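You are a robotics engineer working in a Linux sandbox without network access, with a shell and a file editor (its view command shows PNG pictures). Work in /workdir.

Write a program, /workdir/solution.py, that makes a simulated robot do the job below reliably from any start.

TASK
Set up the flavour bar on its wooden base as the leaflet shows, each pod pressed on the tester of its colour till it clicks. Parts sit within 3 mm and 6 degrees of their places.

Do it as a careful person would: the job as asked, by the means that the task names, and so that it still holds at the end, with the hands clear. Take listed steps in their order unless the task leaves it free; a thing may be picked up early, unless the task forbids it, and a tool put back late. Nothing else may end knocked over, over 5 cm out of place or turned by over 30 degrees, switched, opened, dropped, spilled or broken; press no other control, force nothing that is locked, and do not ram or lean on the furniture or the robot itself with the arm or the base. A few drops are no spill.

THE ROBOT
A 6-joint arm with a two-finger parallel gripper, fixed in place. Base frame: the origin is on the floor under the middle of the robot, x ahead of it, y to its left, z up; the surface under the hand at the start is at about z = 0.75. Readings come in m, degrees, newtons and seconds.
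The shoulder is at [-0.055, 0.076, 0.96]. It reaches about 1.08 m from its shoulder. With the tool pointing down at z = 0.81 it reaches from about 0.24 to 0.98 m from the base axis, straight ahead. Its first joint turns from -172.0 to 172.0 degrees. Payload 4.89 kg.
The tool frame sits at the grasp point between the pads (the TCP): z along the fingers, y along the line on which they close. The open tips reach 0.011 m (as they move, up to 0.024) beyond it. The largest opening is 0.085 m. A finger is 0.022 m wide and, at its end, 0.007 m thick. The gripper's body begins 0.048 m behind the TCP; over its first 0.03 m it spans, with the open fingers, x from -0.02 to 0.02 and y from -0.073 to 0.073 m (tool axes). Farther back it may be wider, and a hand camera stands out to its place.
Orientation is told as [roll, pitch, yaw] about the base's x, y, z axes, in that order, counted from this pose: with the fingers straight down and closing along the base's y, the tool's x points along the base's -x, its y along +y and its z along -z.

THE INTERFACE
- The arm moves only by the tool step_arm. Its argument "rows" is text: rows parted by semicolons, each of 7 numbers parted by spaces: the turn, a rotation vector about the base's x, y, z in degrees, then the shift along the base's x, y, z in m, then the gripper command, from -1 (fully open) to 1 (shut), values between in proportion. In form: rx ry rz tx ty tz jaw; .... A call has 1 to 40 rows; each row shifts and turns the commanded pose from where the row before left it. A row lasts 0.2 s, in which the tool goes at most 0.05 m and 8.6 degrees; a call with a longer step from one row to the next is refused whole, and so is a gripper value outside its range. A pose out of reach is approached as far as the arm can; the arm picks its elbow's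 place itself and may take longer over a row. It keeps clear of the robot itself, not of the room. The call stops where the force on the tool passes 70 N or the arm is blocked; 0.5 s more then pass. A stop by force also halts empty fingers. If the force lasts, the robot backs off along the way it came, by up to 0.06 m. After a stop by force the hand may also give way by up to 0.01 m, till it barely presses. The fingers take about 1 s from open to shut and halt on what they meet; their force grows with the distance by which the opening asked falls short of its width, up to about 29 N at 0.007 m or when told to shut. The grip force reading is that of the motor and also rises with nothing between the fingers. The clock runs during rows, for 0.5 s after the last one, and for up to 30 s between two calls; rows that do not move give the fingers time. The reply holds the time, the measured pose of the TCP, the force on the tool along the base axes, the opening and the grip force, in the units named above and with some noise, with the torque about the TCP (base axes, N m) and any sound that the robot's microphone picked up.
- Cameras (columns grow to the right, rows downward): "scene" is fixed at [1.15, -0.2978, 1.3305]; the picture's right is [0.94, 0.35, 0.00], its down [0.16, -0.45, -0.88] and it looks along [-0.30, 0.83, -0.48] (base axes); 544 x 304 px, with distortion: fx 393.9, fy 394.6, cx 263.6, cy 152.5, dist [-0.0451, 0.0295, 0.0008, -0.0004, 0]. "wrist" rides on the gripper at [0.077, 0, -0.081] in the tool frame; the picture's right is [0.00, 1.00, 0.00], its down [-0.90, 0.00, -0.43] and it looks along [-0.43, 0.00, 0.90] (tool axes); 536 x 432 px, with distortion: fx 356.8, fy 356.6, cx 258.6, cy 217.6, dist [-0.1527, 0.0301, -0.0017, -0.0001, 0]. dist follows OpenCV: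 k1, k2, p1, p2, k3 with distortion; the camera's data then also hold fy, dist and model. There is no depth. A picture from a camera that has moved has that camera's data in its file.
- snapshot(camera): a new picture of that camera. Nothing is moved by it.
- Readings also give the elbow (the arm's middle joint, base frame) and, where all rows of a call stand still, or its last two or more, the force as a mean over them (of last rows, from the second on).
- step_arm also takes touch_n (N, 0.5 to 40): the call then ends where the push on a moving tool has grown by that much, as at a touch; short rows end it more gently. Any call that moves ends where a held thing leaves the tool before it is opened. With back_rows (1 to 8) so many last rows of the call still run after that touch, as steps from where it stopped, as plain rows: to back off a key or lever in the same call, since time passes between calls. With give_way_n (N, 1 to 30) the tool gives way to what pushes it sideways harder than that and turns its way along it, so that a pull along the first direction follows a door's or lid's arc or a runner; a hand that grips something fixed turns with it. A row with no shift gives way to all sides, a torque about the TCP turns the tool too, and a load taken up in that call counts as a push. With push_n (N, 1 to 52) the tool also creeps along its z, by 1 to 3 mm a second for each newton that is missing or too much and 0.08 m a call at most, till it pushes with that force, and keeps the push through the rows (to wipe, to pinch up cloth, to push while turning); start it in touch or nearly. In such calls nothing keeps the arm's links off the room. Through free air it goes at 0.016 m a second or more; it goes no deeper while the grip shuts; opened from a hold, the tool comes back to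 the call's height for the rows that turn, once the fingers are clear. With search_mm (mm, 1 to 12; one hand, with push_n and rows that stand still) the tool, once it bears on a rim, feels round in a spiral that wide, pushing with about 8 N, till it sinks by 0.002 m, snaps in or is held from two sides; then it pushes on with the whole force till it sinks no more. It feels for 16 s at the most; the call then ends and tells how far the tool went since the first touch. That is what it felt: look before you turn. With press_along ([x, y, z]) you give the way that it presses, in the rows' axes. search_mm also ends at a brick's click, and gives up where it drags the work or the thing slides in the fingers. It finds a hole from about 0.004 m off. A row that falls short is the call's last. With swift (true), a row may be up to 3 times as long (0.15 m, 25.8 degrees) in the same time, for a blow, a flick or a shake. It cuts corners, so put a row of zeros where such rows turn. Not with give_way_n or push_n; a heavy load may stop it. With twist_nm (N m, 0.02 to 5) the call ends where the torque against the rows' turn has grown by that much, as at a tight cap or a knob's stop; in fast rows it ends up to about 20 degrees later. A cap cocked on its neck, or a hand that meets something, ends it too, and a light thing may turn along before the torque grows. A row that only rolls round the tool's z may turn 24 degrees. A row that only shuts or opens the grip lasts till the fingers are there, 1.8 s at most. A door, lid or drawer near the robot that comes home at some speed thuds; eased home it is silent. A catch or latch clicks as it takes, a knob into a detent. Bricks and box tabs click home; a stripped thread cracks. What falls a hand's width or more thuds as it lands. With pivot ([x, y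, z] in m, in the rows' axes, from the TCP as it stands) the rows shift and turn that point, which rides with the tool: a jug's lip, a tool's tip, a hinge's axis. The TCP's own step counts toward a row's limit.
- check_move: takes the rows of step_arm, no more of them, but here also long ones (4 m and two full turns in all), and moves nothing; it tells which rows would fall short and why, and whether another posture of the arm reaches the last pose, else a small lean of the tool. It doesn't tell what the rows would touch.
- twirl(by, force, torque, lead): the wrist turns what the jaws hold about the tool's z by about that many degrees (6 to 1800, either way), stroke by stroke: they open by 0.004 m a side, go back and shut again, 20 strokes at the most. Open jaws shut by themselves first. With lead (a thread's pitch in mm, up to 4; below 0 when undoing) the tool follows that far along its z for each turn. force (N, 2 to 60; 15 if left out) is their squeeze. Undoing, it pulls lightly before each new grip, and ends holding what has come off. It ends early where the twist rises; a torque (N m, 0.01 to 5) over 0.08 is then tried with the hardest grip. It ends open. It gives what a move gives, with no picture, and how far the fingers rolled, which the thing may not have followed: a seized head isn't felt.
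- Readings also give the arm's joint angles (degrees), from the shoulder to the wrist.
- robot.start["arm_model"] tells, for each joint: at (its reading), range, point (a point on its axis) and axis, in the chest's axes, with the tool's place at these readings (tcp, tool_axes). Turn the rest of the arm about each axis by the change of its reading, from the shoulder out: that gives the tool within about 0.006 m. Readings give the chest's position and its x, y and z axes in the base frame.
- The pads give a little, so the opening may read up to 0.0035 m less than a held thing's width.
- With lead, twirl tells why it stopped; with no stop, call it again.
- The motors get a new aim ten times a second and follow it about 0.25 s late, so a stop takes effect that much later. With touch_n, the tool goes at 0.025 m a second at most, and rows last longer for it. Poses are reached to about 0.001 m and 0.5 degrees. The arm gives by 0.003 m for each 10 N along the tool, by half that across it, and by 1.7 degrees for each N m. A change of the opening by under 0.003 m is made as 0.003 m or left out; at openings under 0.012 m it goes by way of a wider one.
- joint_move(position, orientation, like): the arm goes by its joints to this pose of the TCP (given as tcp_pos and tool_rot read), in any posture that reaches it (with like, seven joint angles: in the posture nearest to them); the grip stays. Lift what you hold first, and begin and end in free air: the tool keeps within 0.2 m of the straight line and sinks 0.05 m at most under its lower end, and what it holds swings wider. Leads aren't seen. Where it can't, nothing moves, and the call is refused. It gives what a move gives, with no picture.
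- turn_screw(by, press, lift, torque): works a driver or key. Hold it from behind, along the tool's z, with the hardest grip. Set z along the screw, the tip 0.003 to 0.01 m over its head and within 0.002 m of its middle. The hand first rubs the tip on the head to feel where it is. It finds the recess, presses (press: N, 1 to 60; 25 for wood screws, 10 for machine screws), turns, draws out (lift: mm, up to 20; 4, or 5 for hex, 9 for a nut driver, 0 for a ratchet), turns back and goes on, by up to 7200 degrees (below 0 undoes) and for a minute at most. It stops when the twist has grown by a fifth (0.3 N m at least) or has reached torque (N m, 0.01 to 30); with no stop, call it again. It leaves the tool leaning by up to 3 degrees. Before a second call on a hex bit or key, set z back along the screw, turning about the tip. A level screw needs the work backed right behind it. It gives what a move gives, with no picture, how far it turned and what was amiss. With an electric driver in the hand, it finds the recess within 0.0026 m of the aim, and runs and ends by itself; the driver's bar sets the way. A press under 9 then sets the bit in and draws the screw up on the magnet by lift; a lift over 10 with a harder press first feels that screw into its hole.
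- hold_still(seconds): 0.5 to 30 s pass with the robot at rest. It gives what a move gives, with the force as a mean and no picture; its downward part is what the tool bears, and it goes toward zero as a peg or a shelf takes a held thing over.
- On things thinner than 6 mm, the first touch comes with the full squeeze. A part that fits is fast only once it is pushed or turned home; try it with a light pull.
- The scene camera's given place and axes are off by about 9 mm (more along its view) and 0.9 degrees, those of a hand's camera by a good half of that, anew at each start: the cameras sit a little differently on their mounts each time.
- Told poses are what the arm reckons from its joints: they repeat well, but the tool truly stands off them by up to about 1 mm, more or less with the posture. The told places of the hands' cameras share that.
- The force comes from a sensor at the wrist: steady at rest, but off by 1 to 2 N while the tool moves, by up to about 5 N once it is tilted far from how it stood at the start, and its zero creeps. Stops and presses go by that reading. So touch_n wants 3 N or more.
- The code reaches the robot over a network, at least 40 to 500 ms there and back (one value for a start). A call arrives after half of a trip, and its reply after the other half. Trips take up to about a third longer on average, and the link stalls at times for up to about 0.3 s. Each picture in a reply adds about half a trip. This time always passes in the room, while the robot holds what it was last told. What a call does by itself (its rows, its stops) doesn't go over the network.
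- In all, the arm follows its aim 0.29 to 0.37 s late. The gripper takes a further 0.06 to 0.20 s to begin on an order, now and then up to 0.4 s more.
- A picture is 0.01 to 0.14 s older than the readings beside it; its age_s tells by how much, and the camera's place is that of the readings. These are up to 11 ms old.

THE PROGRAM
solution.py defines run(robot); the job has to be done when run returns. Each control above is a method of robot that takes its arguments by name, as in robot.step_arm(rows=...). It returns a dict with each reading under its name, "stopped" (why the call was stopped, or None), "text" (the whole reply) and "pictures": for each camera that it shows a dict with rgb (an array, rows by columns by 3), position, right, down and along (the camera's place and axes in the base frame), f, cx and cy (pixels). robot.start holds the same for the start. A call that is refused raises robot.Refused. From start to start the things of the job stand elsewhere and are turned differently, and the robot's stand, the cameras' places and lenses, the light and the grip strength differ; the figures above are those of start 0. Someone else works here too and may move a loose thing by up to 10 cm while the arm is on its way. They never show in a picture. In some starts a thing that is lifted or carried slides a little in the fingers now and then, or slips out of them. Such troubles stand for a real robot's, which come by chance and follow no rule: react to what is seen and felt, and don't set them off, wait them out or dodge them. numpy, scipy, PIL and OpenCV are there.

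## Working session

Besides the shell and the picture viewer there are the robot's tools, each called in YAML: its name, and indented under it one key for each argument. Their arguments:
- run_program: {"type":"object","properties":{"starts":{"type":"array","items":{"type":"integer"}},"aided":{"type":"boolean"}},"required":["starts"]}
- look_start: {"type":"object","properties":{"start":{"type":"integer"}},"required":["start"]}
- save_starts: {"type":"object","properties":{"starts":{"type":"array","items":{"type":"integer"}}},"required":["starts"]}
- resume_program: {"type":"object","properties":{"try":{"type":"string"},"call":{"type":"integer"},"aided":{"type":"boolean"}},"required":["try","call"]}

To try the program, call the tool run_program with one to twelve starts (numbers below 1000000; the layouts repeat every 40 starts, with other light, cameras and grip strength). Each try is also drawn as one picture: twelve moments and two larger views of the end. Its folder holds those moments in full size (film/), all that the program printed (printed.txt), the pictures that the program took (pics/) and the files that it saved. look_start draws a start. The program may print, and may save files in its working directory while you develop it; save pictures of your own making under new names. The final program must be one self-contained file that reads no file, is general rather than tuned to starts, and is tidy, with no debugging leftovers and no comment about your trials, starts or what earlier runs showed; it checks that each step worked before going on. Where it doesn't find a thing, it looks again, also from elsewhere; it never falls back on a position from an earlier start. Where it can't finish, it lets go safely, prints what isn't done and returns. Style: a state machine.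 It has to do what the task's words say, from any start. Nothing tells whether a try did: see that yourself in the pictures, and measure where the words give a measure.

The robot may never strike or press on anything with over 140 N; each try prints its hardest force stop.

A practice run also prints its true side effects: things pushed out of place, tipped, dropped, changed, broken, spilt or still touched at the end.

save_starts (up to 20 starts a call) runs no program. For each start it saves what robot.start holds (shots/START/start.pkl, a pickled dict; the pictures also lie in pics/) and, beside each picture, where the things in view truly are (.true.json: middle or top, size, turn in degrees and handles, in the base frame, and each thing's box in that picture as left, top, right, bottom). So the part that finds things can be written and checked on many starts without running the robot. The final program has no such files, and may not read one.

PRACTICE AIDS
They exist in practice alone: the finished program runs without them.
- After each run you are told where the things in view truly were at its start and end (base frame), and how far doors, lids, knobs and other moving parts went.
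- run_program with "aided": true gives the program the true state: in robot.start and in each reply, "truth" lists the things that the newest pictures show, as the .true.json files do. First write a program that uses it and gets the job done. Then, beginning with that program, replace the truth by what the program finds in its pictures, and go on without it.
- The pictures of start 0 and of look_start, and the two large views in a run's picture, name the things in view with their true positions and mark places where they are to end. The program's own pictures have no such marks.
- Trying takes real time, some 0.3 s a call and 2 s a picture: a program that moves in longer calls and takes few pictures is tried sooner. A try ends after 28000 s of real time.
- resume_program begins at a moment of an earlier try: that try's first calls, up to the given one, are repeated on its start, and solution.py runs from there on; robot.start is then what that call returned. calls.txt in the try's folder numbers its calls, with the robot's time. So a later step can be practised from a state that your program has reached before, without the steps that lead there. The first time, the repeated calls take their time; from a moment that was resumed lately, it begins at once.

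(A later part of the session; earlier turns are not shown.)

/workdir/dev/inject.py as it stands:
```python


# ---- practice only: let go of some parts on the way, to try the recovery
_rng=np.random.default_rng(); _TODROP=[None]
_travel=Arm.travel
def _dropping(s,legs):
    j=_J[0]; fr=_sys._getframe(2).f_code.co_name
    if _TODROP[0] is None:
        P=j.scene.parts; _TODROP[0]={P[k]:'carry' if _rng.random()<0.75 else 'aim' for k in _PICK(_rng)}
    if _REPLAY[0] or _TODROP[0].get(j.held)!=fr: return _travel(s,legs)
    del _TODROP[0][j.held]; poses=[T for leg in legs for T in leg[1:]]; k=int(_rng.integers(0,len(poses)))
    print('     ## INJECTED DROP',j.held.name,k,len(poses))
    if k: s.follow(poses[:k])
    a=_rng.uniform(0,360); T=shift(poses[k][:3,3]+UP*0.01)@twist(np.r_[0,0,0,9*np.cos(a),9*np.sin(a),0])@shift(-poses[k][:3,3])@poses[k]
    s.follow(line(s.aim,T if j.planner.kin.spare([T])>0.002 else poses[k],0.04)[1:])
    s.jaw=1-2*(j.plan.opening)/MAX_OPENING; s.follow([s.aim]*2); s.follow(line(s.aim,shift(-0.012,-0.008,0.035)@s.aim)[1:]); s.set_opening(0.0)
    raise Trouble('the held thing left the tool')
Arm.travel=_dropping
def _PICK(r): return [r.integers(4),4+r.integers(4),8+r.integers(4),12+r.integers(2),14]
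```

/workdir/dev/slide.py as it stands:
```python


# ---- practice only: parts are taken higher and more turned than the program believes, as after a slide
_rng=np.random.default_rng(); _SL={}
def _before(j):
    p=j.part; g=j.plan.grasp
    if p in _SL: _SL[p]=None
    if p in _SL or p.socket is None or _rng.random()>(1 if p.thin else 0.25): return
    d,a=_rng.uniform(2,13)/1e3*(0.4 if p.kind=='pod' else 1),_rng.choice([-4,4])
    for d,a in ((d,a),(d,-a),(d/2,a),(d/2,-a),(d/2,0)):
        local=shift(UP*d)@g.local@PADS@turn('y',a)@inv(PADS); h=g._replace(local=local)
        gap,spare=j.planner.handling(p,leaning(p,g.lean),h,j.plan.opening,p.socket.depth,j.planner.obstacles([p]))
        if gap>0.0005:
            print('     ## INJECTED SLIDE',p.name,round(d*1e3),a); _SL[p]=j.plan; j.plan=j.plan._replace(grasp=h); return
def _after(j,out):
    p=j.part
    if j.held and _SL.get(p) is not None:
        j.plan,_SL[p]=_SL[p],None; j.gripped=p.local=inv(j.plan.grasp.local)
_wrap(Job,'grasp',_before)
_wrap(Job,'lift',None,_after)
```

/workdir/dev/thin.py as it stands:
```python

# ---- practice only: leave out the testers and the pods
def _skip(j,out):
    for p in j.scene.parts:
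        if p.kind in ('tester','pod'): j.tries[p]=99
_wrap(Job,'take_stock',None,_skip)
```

run_program:
  starts: [1,5,10,11,12,27,38,44]
  aided: true

```text
start 1: the program ran to its end; ended at 2178 s after 800 calls; force stops 0; side effects: none; picture: runs/026_start1/film.png
truly, at the start (base frame, m): flavour bar base middle [0.691, 0.302, 0.764], turned -150.0 degrees; tobacco plate middle [0.892, 0.129, 0.78], turned -45.0 degrees; tobacco tester middle [0.57, 0.564, 0.796], turned -45.0 degrees; menthol plate middle [0.827, 0.194, 0.78], turned -45.0 degrees; menthol tester middle [0.635, 0.499, 0.796], turned -45.0 degrees; vanilla plate middle [0.925, 0.097, 0.78], turned -45.0 degrees; vanilla tester middle [0.537, 0.597, 0.796], turned -45.0 degrees; cherry plate middle [0.86, 0.162, 0.78], turned -45.0 degrees; cherry tester middle [0.602, 0.532, 0.796], turned -45.0 degrees; grooved post middle [0.88, 0.213, 0.834], turned -45.0 degrees; grooved post middle [0.944, 0.15, 0.834], turned -45.0 degrees; header board middle [0.954, 0.223, 0.788], turned -45.0 degrees; tobacco pod middle [0.589, 0.397, 0.758], turned -112.0 degrees; menthol pod middle [0.555, 0.485, 0.781], turned -45.0 degrees; vanilla pod middle [0.522, 0.517, 0.781], turned -45.0 degrees; cherry pod middle [0.537, 0.434, 0.756], turned -151.0 degrees
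truly, at the end (base frame, m): flavour bar base middle [0.691, 0.302, 0.764], turned -150.0 degrees; tobacco plate middle [0.739, 0.376, 0.787], turned -150.0 degrees; tobacco tester middle [0.757, 0.342, 0.799], turned -150.0 degrees; menthol plate middle [0.693, 0.351, 0.786], turned -150.0 degrees; menthol tester middle [0.712, 0.316, 0.798], turned -150.0 degrees; vanilla plate middle [0.647, 0.324, 0.785], turned 30.0 degrees; vanilla tester middle [0.667, 0.291, 0.797], turned -150.0 degrees; cherry plate middle [0.603, 0.298, 0.784], turned -150.0 degrees; cherry tester middle [0.622, 0.265, 0.796], turned -150.0 degrees; grooved post middle [0.632, 0.225, 0.833], turned -151.0 degrees; grooved post middle [0.785, 0.312, 0.835], turned 30.0 degrees; header board middle [0.707, 0.267, 0.902], turned -150.0 degrees; tobacco pod middle [0.757, 0.342, 0.847], turned 29.0 degrees; menthol pod middle [0.711, 0.316, 0.847], turned -150.0 degrees; vanilla pod middle [0.697, 0.331, 0.782], turned -40.0 degrees; cherry pod middle [0.621, 0.264, 0.845], turned 30.0 degrees
vanilla plate: the held thing left the tool
tobacco tester: the held thing left the tool
vanilla pod: the held thing left the tool
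vanilla pod: there is no room to take it
vanilla pod: there is no room to take it
vanilla pod: there is no room to take it
vanilla pod: there is no room to take it
vanilla pod: there is no room to take it
vanilla pod: there is no room to take it
vanilla pod: there is no room to take it
vanilla pod: there is no room to take it
vanilla pod: there is no room to take it
vanilla pod: there is no room to take it
vanilla pod: there is no room to take it
vanilla pod: there is no room to take it
vanilla pod: it is not where it was seen
vanilla pod: there is no room to take it
post: the held thing left the tool
header: the held thing left the tool
Not done: vanilla pod
calls 801 pics 249 cpu 820 clock 2177.7

start 5: the program ran to its end; ended at 2331 s after 748 calls; force stops 0; side effects: none; picture: runs/026_start5/film.png
truly, at the start (base frame, m): flavour bar base middle [0.669, 0.342, 0.764], turned 49.0 degrees; tobacco plate middle [0.822, 0.199, 0.78], turned -45.0 degrees; tobacco tester middle [0.499, 0.635, 0.796], turned -45.0 degrees; menthol plate middle [0.757, 0.264, 0.78], turned -45.0 degrees; menthol tester middle [0.564, 0.57, 0.796], turned -45.0 degrees; vanilla plate middle [0.854, 0.167, 0.78], turned -45.0 degrees; vanilla tester middle [0.467, 0.668, 0.796], turned -45.0 degrees; cherry plate middle [0.789, 0.232, 0.78], turned -45.0 degrees; cherry tester middle [0.532, 0.602, 0.796], turned -45.0 degrees; grooved post middle [0.81, 0.284, 0.834], turned -45.0 degrees; grooved post middle [0.873, 0.22, 0.834], turned -45.0 degrees; header board middle [0.883, 0.293, 0.788], turned -45.0 degrees; tobacco pod middle [0.583, 0.499, 0.759], turned -103.0 degrees; menthol pod middle [0.484, 0.555, 0.781], turned -45.0 degrees; vanilla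 pod middle [0.452, 0.588, 0.781], turned -45.0 degrees; cherry pod middle [0.381, 0.585, 0.756], turned 64.0 degrees
truly, at the end (base frame, m): flavour bar base middle [0.669, 0.342, 0.764], turned 49.0 degrees; tobacco plate middle [0.648, 0.256, 0.784], turned 49.0 degrees; tobacco tester middle [0.62, 0.281, 0.796], turned 50.0 degrees; menthol plate middle [0.682, 0.296, 0.785], turned 50.0 degrees; menthol tester middle [0.654, 0.32, 0.797], turned 49.0 degrees; vanilla plate middle [0.715, 0.335, 0.786], turned 49.0 degrees; vanilla tester middle [0.688, 0.36, 0.798], turned 49.0 degrees; cherry plate middle [0.75, 0.374, 0.787], turned 49.0 degrees; cherry tester middle [0.722, 0.399, 0.799], turned 49.0 degrees; grooved post middle [0.729, 0.347, 0.82], turned -41.0 degrees; grooved post middle [0.697, 0.432, 0.835], turned -131.0 degrees; header board middle [0.883, 0.294, 0.788], turned -45.0 degrees; tobacco pod middle [0.619, 0.28, 0.845], turned -130.0 degrees; menthol pod middle [0.654, 0.32, 0.846], turned -131.0 degrees; vanilla pod middle [0.687, 0.359, 0.847], turned -130.0 degrees; cherry pod middle [0.721, 0.399, 0.847], turned -131.0 degrees
tobacco plate: the held thing left the tool
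cherry tester: the held thing left the tool
cherry pod: the held thing left the tool
post: the held thing left the tool
post: there is no room to take it
post: it is not where it was seen
post: there is no room to take it
post: it is not where it was seen
post: it is not where it was seen
post: there is no room to take it
post: it is not where it was seen
post: it is not where it was seen
post: there is no room to take it
post: there is no room to take it
post: it is not where it was seen
post: it is not where it was seen
post: there is no room to take it
post: it is not where it was seen
cherry plate: it is not in its socket
cherry plate: it is not to be seen
Not done: post, header
calls 749 pics 253 cpu 804 clock 2330.0

start 10: the program ran to its end; ended at 1455 s after 618 calls; force stops 0; side effects: none; picture: runs/026_start10/film.png
truly, at the start (base frame, m): flavour bar base middle [0.72, 0.344, 0.764], turned -76.0 degrees; tobacco plate middle [0.928, 0.164, 0.78], turned -45.0 degrees; tobacco tester middle [0.605, 0.6, 0.796], turned -45.0 degrees; menthol plate middle [0.863, 0.229, 0.78], turned -45.0 degrees; menthol tester middle [0.67, 0.535, 0.796], turned -45.0 degrees; vanilla plate middle [0.96, 0.132, 0.78], turned -45.0 degrees; vanilla tester middle [0.573, 0.632, 0.796], turned -45.0 degrees; cherry plate middle [0.895, 0.197, 0.78], turned -45.0 degrees; cherry tester middle [0.638, 0.567, 0.796], turned -45.0 degrees; grooved post middle [0.916, 0.249, 0.834], turned -45.0 degrees; grooved post middle [0.979, 0.185, 0.834], turned -45.0 degrees; header board middle [0.989, 0.258, 0.788], turned -45.0 degrees; tobacco pod middle [0.623, 0.487, 0.781], turned -45.0 degrees; menthol pod middle [0.534, 0.507, 0.756],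 turned 140.0 degrees; vanilla pod middle [0.558, 0.552, 0.781], turned -45.0 degrees; cherry pod middle [0.729, 0.551, 0.759], turned 26.0 degrees
truly, at the end (base frame, m): flavour bar base middle [0.72, 0.344, 0.764], turned -76.0 degrees; tobacco plate middle [0.663, 0.411, 0.787], turned -76.0 degrees; tobacco tester middle [0.7, 0.419, 0.799], turned 104.0 degrees; menthol plate middle [0.675, 0.36, 0.786], turned -76.0 degrees; menthol tester middle [0.712, 0.369, 0.798], turned -76.0 degrees; vanilla plate middle [0.687, 0.309, 0.785], turned -76.0 degrees; vanilla tester middle [0.724, 0.318, 0.798], turned -76.0 degrees; cherry plate middle [0.7, 0.259, 0.785], turned -76.0 degrees; cherry tester middle [0.737, 0.268, 0.797], turned -77.0 degrees; grooved post middle [0.778, 0.266, 0.834], turned -76.0 degrees; grooved post middle [0.735, 0.441, 0.836], turned -76.0 degrees; header board middle [0.755, 0.358, 0.851], turned 105.0 degrees; tobacco pod middle [0.7, 0.418, 0.848], turned -77.0 degrees; menthol pod middle [0.712, 0.368, 0.847], turned 104.0 degrees; vanilla pod middle [0.724, 0.318, 0.846], turned -77.0 degrees; cherry pod middle [0.737, 0.267, 0.846], turned 104.0 degrees
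vanilla plate: the held thing left the tool
tobacco tester: the held thing left the tool
cherry pod: the held thing left the tool
post: the held thing left the tool
post: it is not where it was seen
post: it is not where it was seen
post: it is not where it was seen
post: it is not to be seen
header: the held thing left the tool
The flavour bar is set up.
calls 619 pics 179 cpu 402 clock 1455.0

start 11: the program ran to its end; ended at 1903 s after 722 calls; force stops 0; side effects: none; picture: runs/026_start11/film.png
truly, at the start (base frame, m): flavour bar base middle [0.623, 0.346, 0.764], turned 48.0 degrees; tobacco plate middle [0.786, 0.164, 0.78], turned -45.0 degrees; tobacco tester middle [0.464, 0.6, 0.796], turned -45.0 degrees; menthol plate middle [0.721, 0.229, 0.78], turned -45.0 degrees; menthol tester middle [0.529, 0.535, 0.796], turned -45.0 degrees; vanilla plate middle [0.819, 0.132, 0.78], turned -45.0 degrees; vanilla tester middle [0.431, 0.632, 0.796], turned -45.0 degrees; cherry plate middle [0.754, 0.197, 0.78], turned -45.0 degrees; cherry tester middle [0.496, 0.567, 0.796], turned -45.0 degrees; grooved post middle [0.774, 0.249, 0.834], turned -45.0 degrees; grooved post middle [0.838, 0.185, 0.834], turned -45.0 degrees; header board middle [0.848, 0.258, 0.788], turned -45.0 degrees; tobacco pod middle [0.545, 0.467, 0.759], turned 52.0 degrees; menthol pod middle [0.452, 0.454, 0.756], turned -144.0 degrees; vanilla pod middle [0.416, 0.552, 0.781], turned -45.0 degrees; cherry pod middle [0.384, 0.585, 0.781], turned -45.0 degrees
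truly, at the end (base frame, m): flavour bar base middle [0.623, 0.346, 0.764], turned 48.0 degrees; tobacco plate middle [0.599, 0.261, 0.784], turned 48.0 degrees; tobacco tester middle [0.571, 0.287, 0.796], turned 48.0 degrees; menthol plate middle [0.634, 0.299, 0.785], turned 48.0 degrees; menthol tester middle [0.607, 0.325, 0.797], turned 48.0 degrees; vanilla plate middle [0.669, 0.338, 0.786], turned 48.0 degrees; vanilla tester middle [0.641, 0.363, 0.798], turned 48.0 degrees; cherry plate middle [0.704, 0.377, 0.787], turned 48.0 degrees; cherry tester middle [0.677, 0.402, 0.799], turned 48.0 degrees; grooved post middle [0.535, 0.306, 0.833], turned -132.0 degrees; grooved post middle [0.653, 0.436, 0.835], turned -132.0 degrees; header board middle [0.593, 0.37, 0.902], turned 48.0 degrees; tobacco pod middle [0.347, 0.293, 0.762], turned -164.0 degrees; menthol pod middle [0.606, 0.325, 0.846], turned 49.0 degrees; vanilla pod middle [0.641, 0.363, 0.847], turned -132.0 degrees; cherry pod middle [0.676, 0.402, 0.847], turned -132.0 degrees
menthol plate: the held thing left the tool
menthol plate: it is not in its socket
vanilla tester: the held thing left the tool
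tobacco pod: the held thing left the tool
tobacco pod: it is not to be seen
tobacco pod: it is not to be seen
tobacco pod: it is not to be seen
tobacco pod: it is not to be seen
tobacco pod: it is not to be seen
post: the held thing left the tool
post: it was set down
header: the held thing left the tool
header: the base is no longer where it was
Not done: tobacco pod
calls 723 pics 224 cpu 606 clock 1902.3

start 12: the program ran to its end; ended at 1342 s after 607 calls; force stops 0; side effects: none; picture: runs/026_start12/film.png
truly, at the start (base frame, m): flavour bar base middle [0.598, 0.423, 0.764], turned -153.0 degrees; tobacco plate middle [0.751, 0.199, 0.78], turned -45.0 degrees; tobacco tester middle [0.429, 0.635, 0.796], turned -45.0 degrees; menthol plate middle [0.686, 0.264, 0.78], turned -45.0 degrees; menthol tester middle [0.494, 0.57, 0.796], turned -45.0 degrees; vanilla plate middle [0.783, 0.167, 0.78], turned -45.0 degrees; vanilla tester middle [0.396, 0.668, 0.796], turned -45.0 degrees; cherry plate middle [0.718, 0.232, 0.78], turned -45.0 degrees; cherry tester middle [0.461, 0.602, 0.796], turned -45.0 degrees; grooved post middle [0.739, 0.284, 0.834], turned -45.0 degrees; grooved post middle [0.803, 0.22, 0.834], turned -45.0 degrees; header board middle [0.812, 0.293, 0.788], turned -45.0 degrees; tobacco pod middle [0.455, 0.466, 0.759], turned -153.0 degrees; menthol pod middle [0.5, 0.508, 0.759], turned -165.0 degrees; vanilla pod middle [0.381, 0.588, 0.781], turned -45.0 degrees; cherry pod middle [0.33, 0.672, 0.758], turned -164.0 degrees
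truly, at the end (base frame, m): flavour bar base middle [0.598, 0.423, 0.764], turned -153.0 degrees; tobacco plate middle [0.652, 0.488, 0.799], turned -152.0 degrees; tobacco tester middle [0.666, 0.46, 0.799], turned -153.0 degrees; menthol plate middle [0.602, 0.47, 0.786], turned -153.0 degrees; menthol tester middle [0.62, 0.436, 0.798], turned -152.0 degrees; vanilla plate middle [0.556, 0.447, 0.786], turned 27.0 degrees; vanilla tester middle [0.574, 0.413, 0.798], turned -153.0 degrees; cherry plate middle [0.51, 0.423, 0.785], turned -153.0 degrees; cherry tester middle [0.527, 0.389, 0.797], turned -153.0 degrees; grooved post middle [0.693, 0.429, 0.835], turned 27.0 degrees; grooved post middle [0.536, 0.348, 0.833], turned -153.0 degrees; header board middle [0.613, 0.388, 0.902], turned -153.0 degrees; tobacco pod middle [0.666, 0.459, 0.848], turned 28.0 degrees; menthol pod middle [0.619, 0.436, 0.847], turned 28.0 degrees; vanilla pod middle [0.573, 0.412, 0.846], turned 27.0 degrees; cherry pod middle [0.527, 0.388, 0.846], turned -153.0 degrees
tobacco plate: it sticks on the way in
tobacco plate: it has slipped out of the fingers
vanilla plate: the held thing left the tool
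menthol tester: the held thing left the tool
vanilla pod: the held thing left the tool
post: the held thing left the tool
header: the held thing left the tool
The flavour bar is set up.
calls 608 pics 162 cpu 317 clock 1341.3

start 27: the program ran to its end; ended at 2922 s after 1206 calls; force stops 0; side effects: none; picture: runs/026_start27/film.png
truly, at the start (base frame, m): flavour bar base middle [0.673, 0.491, 0.764], turned -164.0 degrees; tobacco plate middle [0.855, 0.297, 0.78], turned -46.0 degrees; tobacco tester middle [0.52, 0.738, 0.796], turned -50.0 degrees; menthol plate middle [0.792, 0.363, 0.78], turned -46.0 degrees; menthol tester middle [0.579, 0.667, 0.796], turned -50.0 degrees; vanilla plate middle [0.887, 0.263, 0.78], turned -46.0 degrees; vanilla tester middle [0.49, 0.773, 0.796], turned -50.0 degrees; cherry plate middle [0.824, 0.33, 0.78], turned -46.0 degrees; cherry tester middle [0.549, 0.702, 0.796], turned -50.0 degrees; grooved post middle [0.845, 0.381, 0.834], turned -46.0 degrees; grooved post middle [0.907, 0.316, 0.834], turned -46.0 degrees; header board middle [0.919, 0.389, 0.788], turned -46.0 degrees; tobacco pod middle [0.612, 0.629, 0.759], turned 128.0 degrees; menthol pod middle [0.558, 0.573, 0.757], turned 132.0 degrees; vanilla pod middle [0.469, 0.695, 0.781], turned -50.0 degrees; cherry pod middle [0.512, 0.846, 0.758], turned -3.0 degrees
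truly, at the end (base frame, m): flavour bar base middle [0.673, 0.491, 0.764], turned -164.0 degrees; tobacco plate middle [0.736, 0.552, 0.787], turned -164.0 degrees; tobacco tester middle [0.747, 0.514, 0.799], turned -163.0 degrees; menthol plate middle [0.686, 0.536, 0.786], turned 16.0 degrees; menthol tester middle [0.697, 0.499, 0.798], turned 16.0 degrees; vanilla plate middle [0.637, 0.522, 0.785], turned -164.0 degrees; vanilla tester middle [0.647, 0.485, 0.797], turned -164.0 degrees; cherry plate middle [0.587, 0.507, 0.785], turned -164.0 degrees; cherry tester middle [0.597, 0.471, 0.797], turned -164.0 degrees; grooved post middle [0.767, 0.478, 0.835], turned -164.0 degrees; grooved post middle [0.598, 0.429, 0.833], turned 16.0 degrees; header board middle [0.666, 0.394, 0.754], turned -166.0 degrees; tobacco pod middle [0.746, 0.514, 0.847], turned -163.0 degrees; menthol pod middle [0.73, 0.532, 0.791], turned 17.0 degrees; vanilla pod middle [0.646, 0.485, 0.846], turned 16.0 degrees; cherry pod middle [0.596, 0.471, 0.845], turned -167.0 degrees
menthol plate: the held thing left the tool
menthol plate: stopped in row 9: the held thing left the tool; the commanded pose is now the measured one
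menthol tester: the held thing left the tool
tobacco pod: stopped in row 7: the held thing left the tool; the commanded pose is now the measured one
menthol pod: the held thing left the tool
menthol pod: there is no room to take it
menthol pod: it is not where it was seen
menthol pod: it is not where it was seen
menthol pod: it is not to be seen
menthol pod: there is no room to take it
menthol pod: it is not where it was seen
menthol pod: it is not where it was seen
menthol pod: there is no room to take it
menthol pod: it is not where it was seen
menthol pod: it is not to be seen
post: the held thing left the tool
header: the held thing left the tool
header: it does not go in
header: it is not in its socket
header: it does not go in
header: it is not in its socket
header: the hand has met something on its way
header: the hand has met something on its way
Not done: menthol pod, header
calls 1207 pics 365 cpu 932 clock 2921.7

start 38: the program ran to its end; ended at 2423 s after 975 calls; force stops 0; side effects: none; picture: runs/026_start38/film.png
truly, at the start (base frame, m): flavour bar base middle [0.805, 0.398, 0.765], turned 23.0 degrees; tobacco plate middle [0.928, 0.164, 0.78], turned -45.0 degrees; tobacco tester middle [0.605, 0.6, 0.796], turned -45.0 degrees; menthol plate middle [0.863, 0.229, 0.78], turned -45.0 degrees; menthol tester middle [0.67, 0.535, 0.796], turned -45.0 degrees; vanilla plate middle [0.96, 0.132, 0.78], turned -45.0 degrees; vanilla tester middle [0.573, 0.632, 0.796], turned -45.0 degrees; cherry plate middle [0.895, 0.197, 0.78], turned -45.0 degrees; cherry tester middle [0.638, 0.567, 0.796], turned -45.0 degrees; grooved post middle [0.916, 0.248, 0.834], turned -45.0 degrees; grooved post middle [0.979, 0.185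, 0.834], turned -45.0 degrees; header board middle [0.989, 0.258, 0.788], turned -45.0 degrees; tobacco pod middle [0.711, 0.493, 0.759], turned 13.0 degrees; menthol pod middle [0.59, 0.52, 0.781], turned -45.0 degrees; vanilla pod middle [0.525, 0.515, 0.756], turned -174.0 degrees; cherry pod middle [0.59, 0.688, 0.759], turned 59.0 degrees
truly, at the end (base frame, m): flavour bar base middle [0.805, 0.398, 0.765], turned 23.0 degrees; tobacco plate middle [0.75, 0.33, 0.787], turned 23.0 degrees; tobacco tester middle [0.735, 0.365, 0.799], turned 23.0 degrees; menthol plate middle [0.798, 0.351, 0.787], turned 23.0 degrees; menthol tester middle [0.782, 0.386, 0.799], turned 23.0 degrees; vanilla plate middle [0.845, 0.372, 0.787], turned 23.0 degrees; vanilla tester middle [0.83, 0.406, 0.799], turned 23.0 degrees; cherry plate middle [0.892, 0.392, 0.787], turned -157.0 degrees; cherry tester middle [0.878, 0.427, 0.799], turned 23.0 degrees; grooved post middle [0.706, 0.396, 0.836], turned -157.0 degrees; grooved post middle [0.875, 0.467, 0.836], turned 23.0 degrees; header board middle [0.788, 0.43, 0.88], turned 22.0 degrees; tobacco pod middle [0.735, 0.365, 0.848], turned -157.0 degrees; menthol pod middle [0.782, 0.386, 0.848], turned -156.0 degrees; vanilla pod middle [0.83, 0.406, 0.848], turned 23.0 degrees; cherry pod middle [0.878, 0.427, 0.848], turned 23.0 degrees
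menthol plate: the held thing left the tool
cherry tester: the held thing left the tool
cherry pod: the held thing left the tool
post: the held thing left the tool
header: the held thing left the tool
header: the fingers did not close on it
header: the fingers did not close on it
header: it is not where it was seen
header: it does not go in
header: it is not in its socket
header: it is not where it was seen
header: it is not where it was seen
header: it is not where it was seen
header: it is not to be seen
Not done: header
calls 976 pics 286 cpu 725 clock 2422.3

start 44: the program ran to its end; ended at 2056 s after 802 calls; force stops 0; side effects: none; picture: runs/026_start44/film.png
truly, at the start (base frame, m): flavour bar base middle [0.749, 0.363, 0.764], turned 38.0 degrees; tobacco plate middle [0.857, 0.164, 0.78], turned -45.0 degrees; tobacco tester middle [0.535, 0.6, 0.796], turned -45.0 degrees; menthol plate middle [0.792, 0.229, 0.78], turned -45.0 degrees; menthol tester middle [0.6, 0.535, 0.796], turned -45.0 degrees; vanilla plate middle [0.89, 0.132, 0.78], turned -45.0 degrees; vanilla tester middle [0.502, 0.632, 0.796], turned -45.0 degrees; cherry plate middle [0.824, 0.197, 0.78], turned -45.0 degrees; cherry tester middle [0.567, 0.567, 0.796], turned -45.0 degrees; grooved post middle [0.845, 0.248, 0.834], turned -45.0 degrees; grooved post middle [0.909, 0.185, 0.834], turned -45.0 degrees; header board middle [0.919, 0.258, 0.788], turned -45.0 degrees; tobacco pod middle [0.496, 0.479, 0.756], turned -130.0 degrees; menthol pod middle [0.457, 0.512, 0.756], turned 83.0 degrees; vanilla pod middle [0.487, 0.552, 0.781], turned -45.0 degrees; cherry pod middle [0.609, 0.605, 0.759], turned -143.0 degrees
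truly, at the end (base frame, m): flavour bar base middle [0.749, 0.363, 0.764], turned 38.0 degrees; tobacco plate middle [0.712, 0.283, 0.785], turned 39.0 degrees; tobacco tester middle [0.689, 0.312, 0.797], turned 38.0 degrees; menthol plate middle [0.752, 0.316, 0.786], turned 38.0 degrees; menthol tester middle [0.73, 0.345, 0.798], turned -142.0 degrees; vanilla plate middle [0.793, 0.348, 0.786], turned 38.0 degrees; vanilla tester middle [0.77, 0.377, 0.798], turned 38.0 degrees; cherry plate middle [0.833, 0.38, 0.787], turned 38.0 degrees; cherry tester middle [0.811, 0.409, 0.799], turned 39.0 degrees; grooved post middle [0.793, 0.447, 0.835], turned 38.0 degrees; grooved post middle [0.656, 0.337, 0.833], turned -142.0 degrees; header board middle [0.789, 0.308, 0.779], turned 40.0 degrees; tobacco pod middle [0.689, 0.312, 0.846], turned 38.0 degrees; menthol pod middle [0.729, 0.344, 0.846], turned 38.0 degrees; vanilla pod middle [0.77, 0.377, 0.847], turned -142.0 degrees; cherry pod middle [0.811, 0.409, 0.848], turned 39.0 degrees
menthol plate: the held thing left the tool
menthol tester: the held thing left the tool
tobacco pod: the held thing left the tool
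post: the held thing left the tool
header: the held thing left the tool
header: it is not where it was seen
header: it is not where it was seen
header: it is not where it was seen
header: it is not where it was seen
header: it is not where it was seen
header: it is no longer where it was
header: it is not where it was seen
header: it is not where it was seen
header: it is not where it was seen
header: it is not where it was seen
header: it is not where it was seen
header: it is not where it was seen
header: it is not where it was seen
header: it is not where it was seen
Not done: header
calls 803 pics 251 cpu 733 clock 2056.1
```

```bash
cd /workdir; export OMP_NUM_THREADS=1; cp sol.py dev/sol_v026.py; python3 dev/recsum.py runs/026_* | cut -c1-330; ls runs/026_start1/film | head -20; python3 - <<'E'
from PIL import Image
ims=[]
for s in (1,5,10,11,12,27,38,44):
    im=Image.open(f'runs/026_start{s}/film.png'); ims.append(im.crop((712,600,1208,1000)))
W=Image.new('RGB',(496*4,800))
for k,im in enumerate(ims): W.paste(im,(496*(k%4),400*(k//4)))
W.save('v/a.png')
E
```

```text
1 vanilla plate: left [81]S1(z28,t89) I93 P44:0/0T I71 [129]S1(z2,t90) P40:55/35R P4:10/11 JUDG 
1 tobacco tester: left [203]S1(z9,t90) I80 P24:0/0T I94 P24:45/45 JUDG 
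1 vanilla pod: left [362]S1(z32,t91) I76 NUDG NOROOM [409]S1(z32,t91) I69 [415]S1(z32,t91) NUDG NOROOM [476]S1(z32,t91) I68 [482]S7(z32,t91) NUDG NOROOM [491]S1(z32,t91) I70 [497]S1(z32,t91) NUDG NOROOM [506]S1(z32,t91) I68 [512]S2(z32,t91) NUDG NOROOM [521]S1(z32,t91) I75 [527]S7(z32,t91) NUDG NOROOM [536]S1(z32,t91) I75 NUDG N
1 post: left [670]S2(z35,t90) I85 P14:0/0T P18:0/1 JUDG I86 P14:55/36 JUDG 
1 header: left [757]S1(z33,t0) I94 P4:5/6 JUDG 
10 vanilla plate: left [86]S1(z46,t89) I99 P4:34/56 JUDG 
10 tobacco tester: left [157]S1(z27,t61) I84 P24:35/24 JUDG 
10 cherry pod: left [374]S1(z6,t90) I84 P24:55/36 JUDG JUDG 
10 post: left [445]S0(z98,t0) I67 [451]S1(z98,t0) notseen [458]S374(z86,t1) I37 notseen [477]S364(z86,t1) I45 [489]S355(z86,t1) notseen LOST [521]S1(z98,t0) I76 P18:0/1 JUDG 
10 header: left [567]S2(z113,t57) I82 P4:42/16 JUDG JUDG 
11 menthol plate: left [55]S1(z28,t89) I93 P40:34/55 nosock [134]S2(z27,t90) I86 P40:54/35R P4:10/11 JUDG 
11 vanilla tester: left [239]S2(z52,t51) I96 P24:37/15 JUDG JUDG 
11 tobacco pod: left {LOST LOST }* LOST 
11 post: left [597]S2(z31,t76) I78 [603]S1(z31,t76) P14:23/56 SET_ it was set down [631]S1(z9,t90) I83 P14:50/41 JUDG 
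11 header: left [677]S2(z24,t98) I88 P60:10/87 the base is no lon JUDG 
12 tobacco plate: slip [42]S15(z49,t1)sock JUDG JUDG 
12 vanilla plate: left [94]S1(z2,t90) I83 P40:55/35R P4:10/11 JUDG 
12 menthol tester: left [208]S1(z9,t90) I72 [214]S1(z9,t90) P24:35/55 JUDG 
12 vanilla pod: left [294]S2(z15,t90) I77 P35:11/10T I84 P13:55/36 JUDG JUDG 
12 post: left [478]S7(z33,t92) I77 P14:37/55R P18:1/1 JUDG P18:0/1 JUDG 
12 header: left [563]S2(z23,t90) I97 P60:5/90 JUDG 
27 menthol plate: left [53]S1(z27,t91) I88 P40:1/1T left [77]S0(z2,t90) I95 P40:0/0T I98 P40:0/0T I93 P40:55/35R P4:0/1 JUDG 
27 menthol tester: left [245]S1(z31,t91) I71 [251]S2(z31,t91) P24:36/55 JUDG 
27 tobacco pod: left [390]S1(z12,t90) I90 P13:55/36 JUDG JUDG 
27 menthol pod: left [445]S3(z44,t147) I85 NUDG NOROOM [458]S11(z44,t147) I38 notseen [512]S6(z44,t147) I35 notseen LOST [550]S1(z44,t147) I82 NUDG NOROOM [565]S6(z44,t147) I42 [583]S3(z44,t147) notseen [590]S7(z44,t147) I34 notseen [621]S5(z44,t147) I82 [639]S3(z44,t147) NUDG NOROOM [648]S11(z44,t147) I39 notseen LOST 
27 post: left [714]S1(z28,t90) I89 P18:60/30 JUDG P18:10/10 JUDG 
27 header: left [810]S1(z16,t67) I92 P60:26/90 noin nosock [920]S1(z4,t89) I87 NUDG [940]S1(z4,t89) I85 NUDG [960]S1(z4,t89) I89 P60:14/90 noin nosock [1056]S1(z4,t89) I84 NUDG the hand has met s I87 NUDG [1087]S1(z4,t89) I88 NUDG [1107]S1(z4,t89) I86 NUDG [1127]S11(z5,t89) I90 NUDG [1148]S2(z5,t89) I84 NUDG the hand has met s I
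38 menthol plate: left [53]S1(z4,t91) I86 P40:7/7T I99 P40:0/0T I96 P40:55/35R P4:10/10 JUDG 
38 cherry tester: left [276]S1(z29,t110) I81 P13:25/45T I95 P13:55/35 JUDG 
38 cherry pod: left [485]S1(z12,t90) I82 P13:35/55T I86 P13:10/10 JUDG JUDG 
38 post: left [578]S2(z10,t90) I88 P18:40/50R P14:20/20 JUDG 
38 header: left [643]S2(z17,t67) I86 P60:27/87 NOGRIP [664]S3(z18,t62) I84 [670]S3(z18,t62) P60:35/20T NOGRIP [687]S2(z20,t59) I84 NUDG [707]S3(z17,t65) I84 NUDG [727]S100(z17,t65) I45 [733]S26(z5,t90) notseen [740]S28(z5,t90) I94 [746]S12(z5,t90) NUDG [760]S2(z5,t90) I84 P60:15/15T I92 P60:6/87 noin nosock [871]S483(z130,t18) I
44 menthol plate: left [52]S1(z23,t90) I85 P44:20/30T I97 P40:55/35R P4:0/1 JUDG 
44 menthol tester: left [218]S1(z15,t90) I88 P13:45/46 JUDG 
44 tobacco pod: left [359]S1(z6,t90) I80 P24:54/35 JUDG JUDG 
44 post: left [540]S1(z24,t100) I77 P18:55/45 JUDG 
44 header: left [586]S246(z29,t121) I58 [592]S254(z29,t121) notseen [599]S386(z29,t121) I55 [611]S386(z29,t121) notseen [618]S517(z29,t121) I52 [630]S487(z29,t121) notseen [637]S247(z29,t121) I57 [643]S245(z29,t121) notseen [650]S461(z29,t121) I50 [662]S504(z29,t121) notseen [669]S427(z29,t121) I63 [681]S427(z29,t121) P60:10/87 
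5 tobacco plate: left [33]S2(z2,t90) I94 P44:1/0T I94 P40:45/45 JUDG 
5 cherry tester: left [219]S3(z27,t90) I82 P24:35/55 JUDG 
5 cherry pod: left [379]S2(z9,t90) I94 P35:0/0T I88 P24:55/35 JUDG JUDG 
5 post: left [449]S5(z70,t38) I75 NUDG NOROOM P18:0/1 JUDG [484]S305(z70,t38) I25 notseen [497]S2(z70,t38) I80 NUDG NOROOM [512]S432(z85,t1) I37 [524]S472(z85,t1) notseen [531]S441(z85,t1) I40 notseen [550]S8(z70,t38) I80 NUDG NOROOM [565]S417(z85,t1) I44 [577]S439(z85,t1) notseen [584]S295(z70,t38) I29 notseen [597]S7(z70,t38) 
00_0s.png
01_59s.png
02_106s.png
03_173s.png
04_296s.png
05_460s.png
06_755s.png
07_938s.png
08_1177s.png
09_1464s.png
10_1810s.png
11_2178s.png
```

View /workdir/v/a.png

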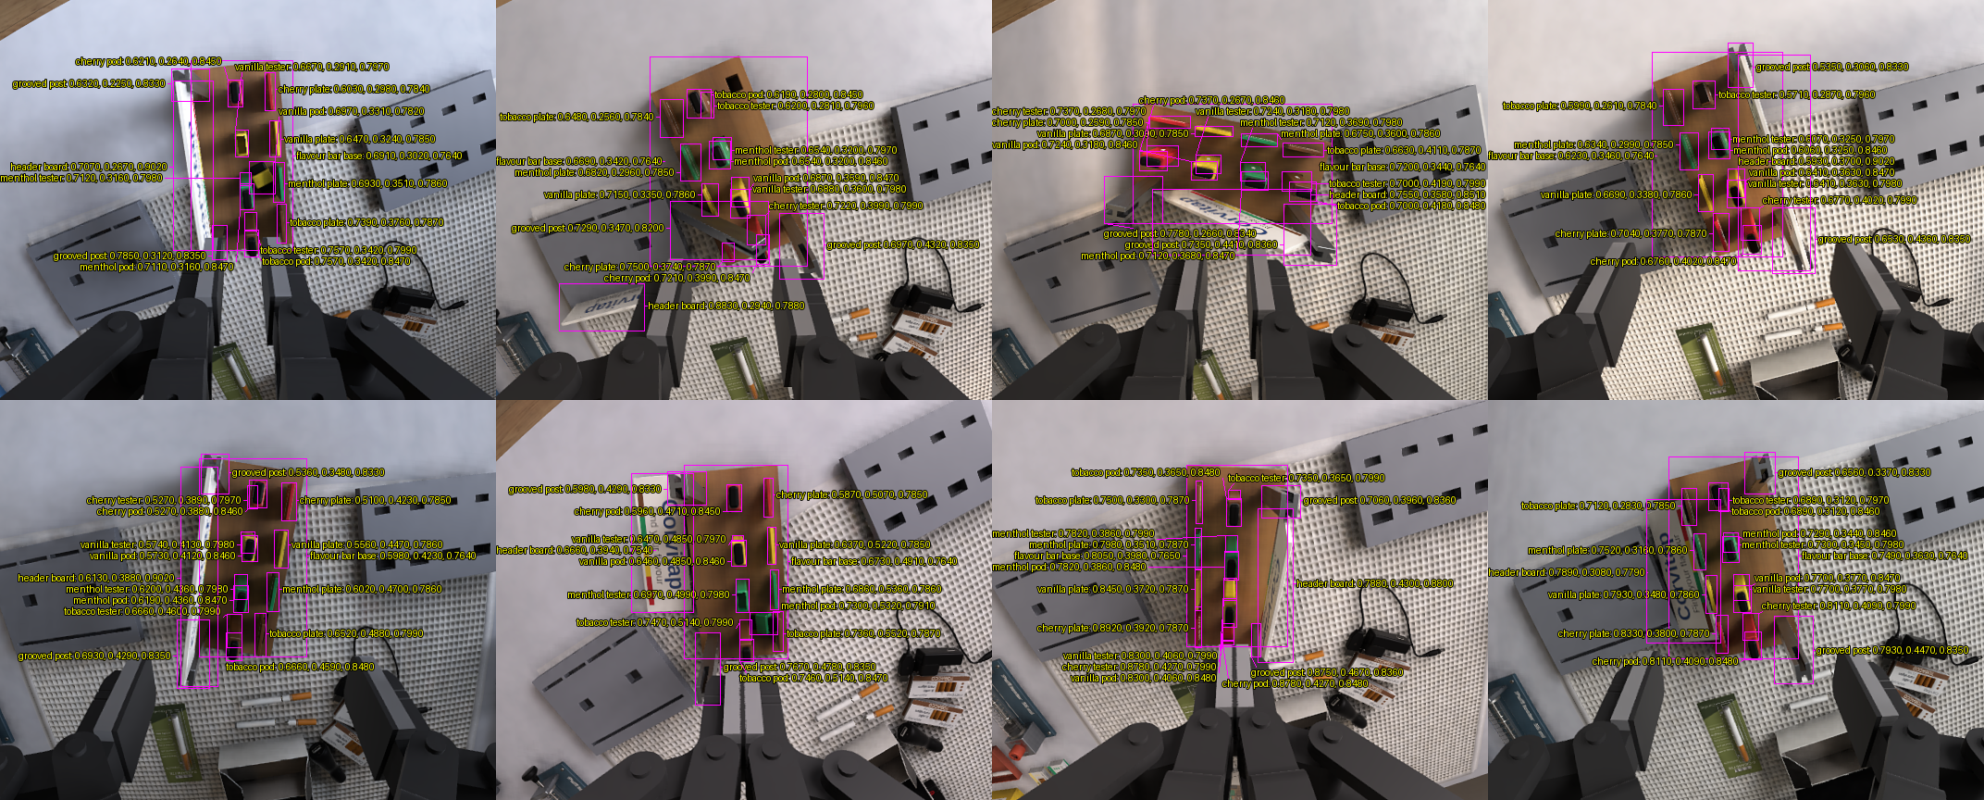

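```bash
cd /workdir && wc -l src/*.py && cat build.sh && ls runs | tail -20 && python3 dev/recsum.py runs/026_* | cut -c1-220 | head -80
```

```text
   285 src/p1_model.py
   371 src/p2_plan.py
   453 src/p3a_vision.py
   231 src/p3x_finder.py
   249 src/p4_scene.py
    81 src/p5_arm.py
   694 src/p6_job.py
  2364 total
#!/bin/bash
cd /workdir; cat src/p*.py > sol.py; cp sol.py solution.py
[ -n "$1" ] && cat dev/tail.py >> solution.py
[ "$1" = inject ] && cat dev/inject.py >> solution.py
[ "$1" = slide ] && cat dev/slide.py >> solution.py
[ "$1" = thin ] && cat dev/slide.py dev/thin.py >> solution.py
exit 0
024_start3
024_start31
024_start36
024_start50
024_start8
025_start0
025_start21
025_start25
025_start3
025_start31
025_start36
025_start50
026_start1
026_start10
026_start11
026_start12
026_start27
026_start38
026_start44
026_start5
1 vanilla plate: left [81]S1(z28,t89) I93 P44:0/0T I71 [129]S1(z2,t90) P40:55/35R P4:10/11 JUDG 
1 tobacco tester: left [203]S1(z9,t90) I80 P24:0/0T I94 P24:45/45 JUDG 
1 vanilla pod: left [362]S1(z32,t91) I76 NUDG NOROOM [409]S1(z32,t91) I69 [415]S1(z32,t91) NUDG NOROOM [476]S1(z32,t91) I68 [482]S7(z32,t91) NUDG NOROOM [491]S1(z32,t91) I70 [497]S1(z32,t91) NUDG NOROOM [506]S1(z32,t91) 
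1 post: left [670]S2(z35,t90) I85 P14:0/0T P18:0/1 JUDG I86 P14:55/36 JUDG 
1 header: left [757]S1(z33,t0) I94 P4:5/6 JUDG 
10 vanilla plate: left [86]S1(z46,t89) I99 P4:34/56 JUDG 
10 tobacco tester: left [157]S1(z27,t61) I84 P24:35/24 JUDG 
10 cherry pod: left [374]S1(z6,t90) I84 P24:55/36 JUDG JUDG 
10 post: left [445]S0(z98,t0) I67 [451]S1(z98,t0) notseen [458]S374(z86,t1) I37 notseen [477]S364(z86,t1) I45 [489]S355(z86,t1) notseen LOST [521]S1(z98,t0) I76 P18:0/1 JUDG 
10 header: left [567]S2(z113,t57) I82 P4:42/16 JUDG JUDG 
11 menthol plate: left [55]S1(z28,t89) I93 P40:34/55 nosock [134]S2(z27,t90) I86 P40:54/35R P4:10/11 JUDG 
11 vanilla tester: left [239]S2(z52,t51) I96 P24:37/15 JUDG JUDG 
11 tobacco pod: left {LOST LOST }* LOST 
11 post: left [597]S2(z31,t76) I78 [603]S1(z31,t76) P14:23/56 SET_ it was set down [631]S1(z9,t90) I83 P14:50/41 JUDG 
11 header: left [677]S2(z24,t98) I88 P60:10/87 the base is no lon JUDG 
12 tobacco plate: slip [42]S15(z49,t1)sock JUDG JUDG 
12 vanilla plate: left [94]S1(z2,t90) I83 P40:55/35R P4:10/11 JUDG 
12 menthol tester: left [208]S1(z9,t90) I72 [214]S1(z9,t90) P24:35/55 JUDG 
12 vanilla pod: left [294]S2(z15,t90) I77 P35:11/10T I84 P13:55/36 JUDG JUDG 
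12 post: left [478]S7(z33,t92) I77 P14:37/55R P18:1/1 JUDG P18:0/1 JUDG 
12 header: left [563]S2(z23,t90) I97 P60:5/90 JUDG 
27 menthol plate: left [53]S1(z27,t91) I88 P40:1/1T left [77]S0(z2,t90) I95 P40:0/0T I98 P40:0/0T I93 P40:55/35R P4:0/1 JUDG 
27 menthol tester: left [245]S1(z31,t91) I71 [251]S2(z31,t91) P24:36/55 JUDG 
27 tobacco pod: left [390]S1(z12,t90) I90 P13:55/36 JUDG JUDG 
27 menthol pod: left [445]S3(z44,t147) I85 NUDG NOROOM [458]S11(z44,t147) I38 notseen [512]S6(z44,t147) I35 notseen LOST [550]S1(z44,t147) I82 NUDG NOROOM [565]S6(z44,t147) I42 [583]S3(z44,t147) notseen [590]S7(z44,t147)
27 post: left [714]S1(z28,t90) I89 P18:60/30 JUDG P18:10/10 JUDG 
27 header: left [810]S1(z16,t67) I92 P60:26/90 noin nosock [920]S1(z4,t89) I87 NUDG [940]S1(z4,t89) I85 NUDG [960]S1(z4,t89) I89 P60:14/90 noin nosock [1056]S1(z4,t89) I84 NUDG the hand has met s I87 NUDG [1087]S1(z4,t89
38 menthol plate: left [53]S1(z4,t91) I86 P40:7/7T I99 P40:0/0T I96 P40:55/35R P4:10/10 JUDG 
38 cherry tester: left [276]S1(z29,t110) I81 P13:25/45T I95 P13:55/35 JUDG 
38 cherry pod: left [485]S1(z12,t90) I82 P13:35/55T I86 P13:10/10 JUDG JUDG 
38 post: left [578]S2(z10,t90) I88 P18:40/50R P14:20/20 JUDG 
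38 header: left [643]S2(z17,t67) I86 P60:27/87 NOGRIP [664]S3(z18,t62) I84 [670]S3(z18,t62) P60:35/20T NOGRIP [687]S2(z20,t59) I84 NUDG [707]S3(z17,t65) I84 NUDG [727]S100(z17,t65) I45 [733]S26(z5,t90) notseen [740]S28(z
44 menthol plate: left [52]S1(z23,t90) I85 P44:20/30T I97 P40:55/35R P4:0/1 JUDG 
44 menthol tester: left [218]S1(z15,t90) I88 P13:45/46 JUDG 
44 tobacco pod: left [359]S1(z6,t90) I80 P24:54/35 JUDG JUDG 
44 post: left [540]S1(z24,t100) I77 P18:55/45 JUDG 
44 header: left [586]S246(z29,t121) I58 [592]S254(z29,t121) notseen [599]S386(z29,t121) I55 [611]S386(z29,t121) notseen [618]S517(z29,t121) I52 [630]S487(z29,t121) notseen [637]S247(z29,t121) I57 [643]S245(z29,t121) nots
5 tobacco plate: left [33]S2(z2,t90) I94 P44:1/0T I94 P40:45/45 JUDG 
5 cherry tester: left [219]S3(z27,t90) I82 P24:35/55 JUDG 
5 cherry pod: left [379]S2(z9,t90) I94 P35:0/0T I88 P24:55/35 JUDG JUDG 
5 post: left [449]S5(z70,t38) I75 NUDG NOROOM P18:0/1 JUDG [484]S305(z70,t38) I25 notseen [497]S2(z70,t38) I80 NUDG NOROOM [512]S432(z85,t1) I37 [524]S472(z85,t1) notseen [531]S441(z85,t1) I40 notseen [550]S8(z70,t38) I8
```

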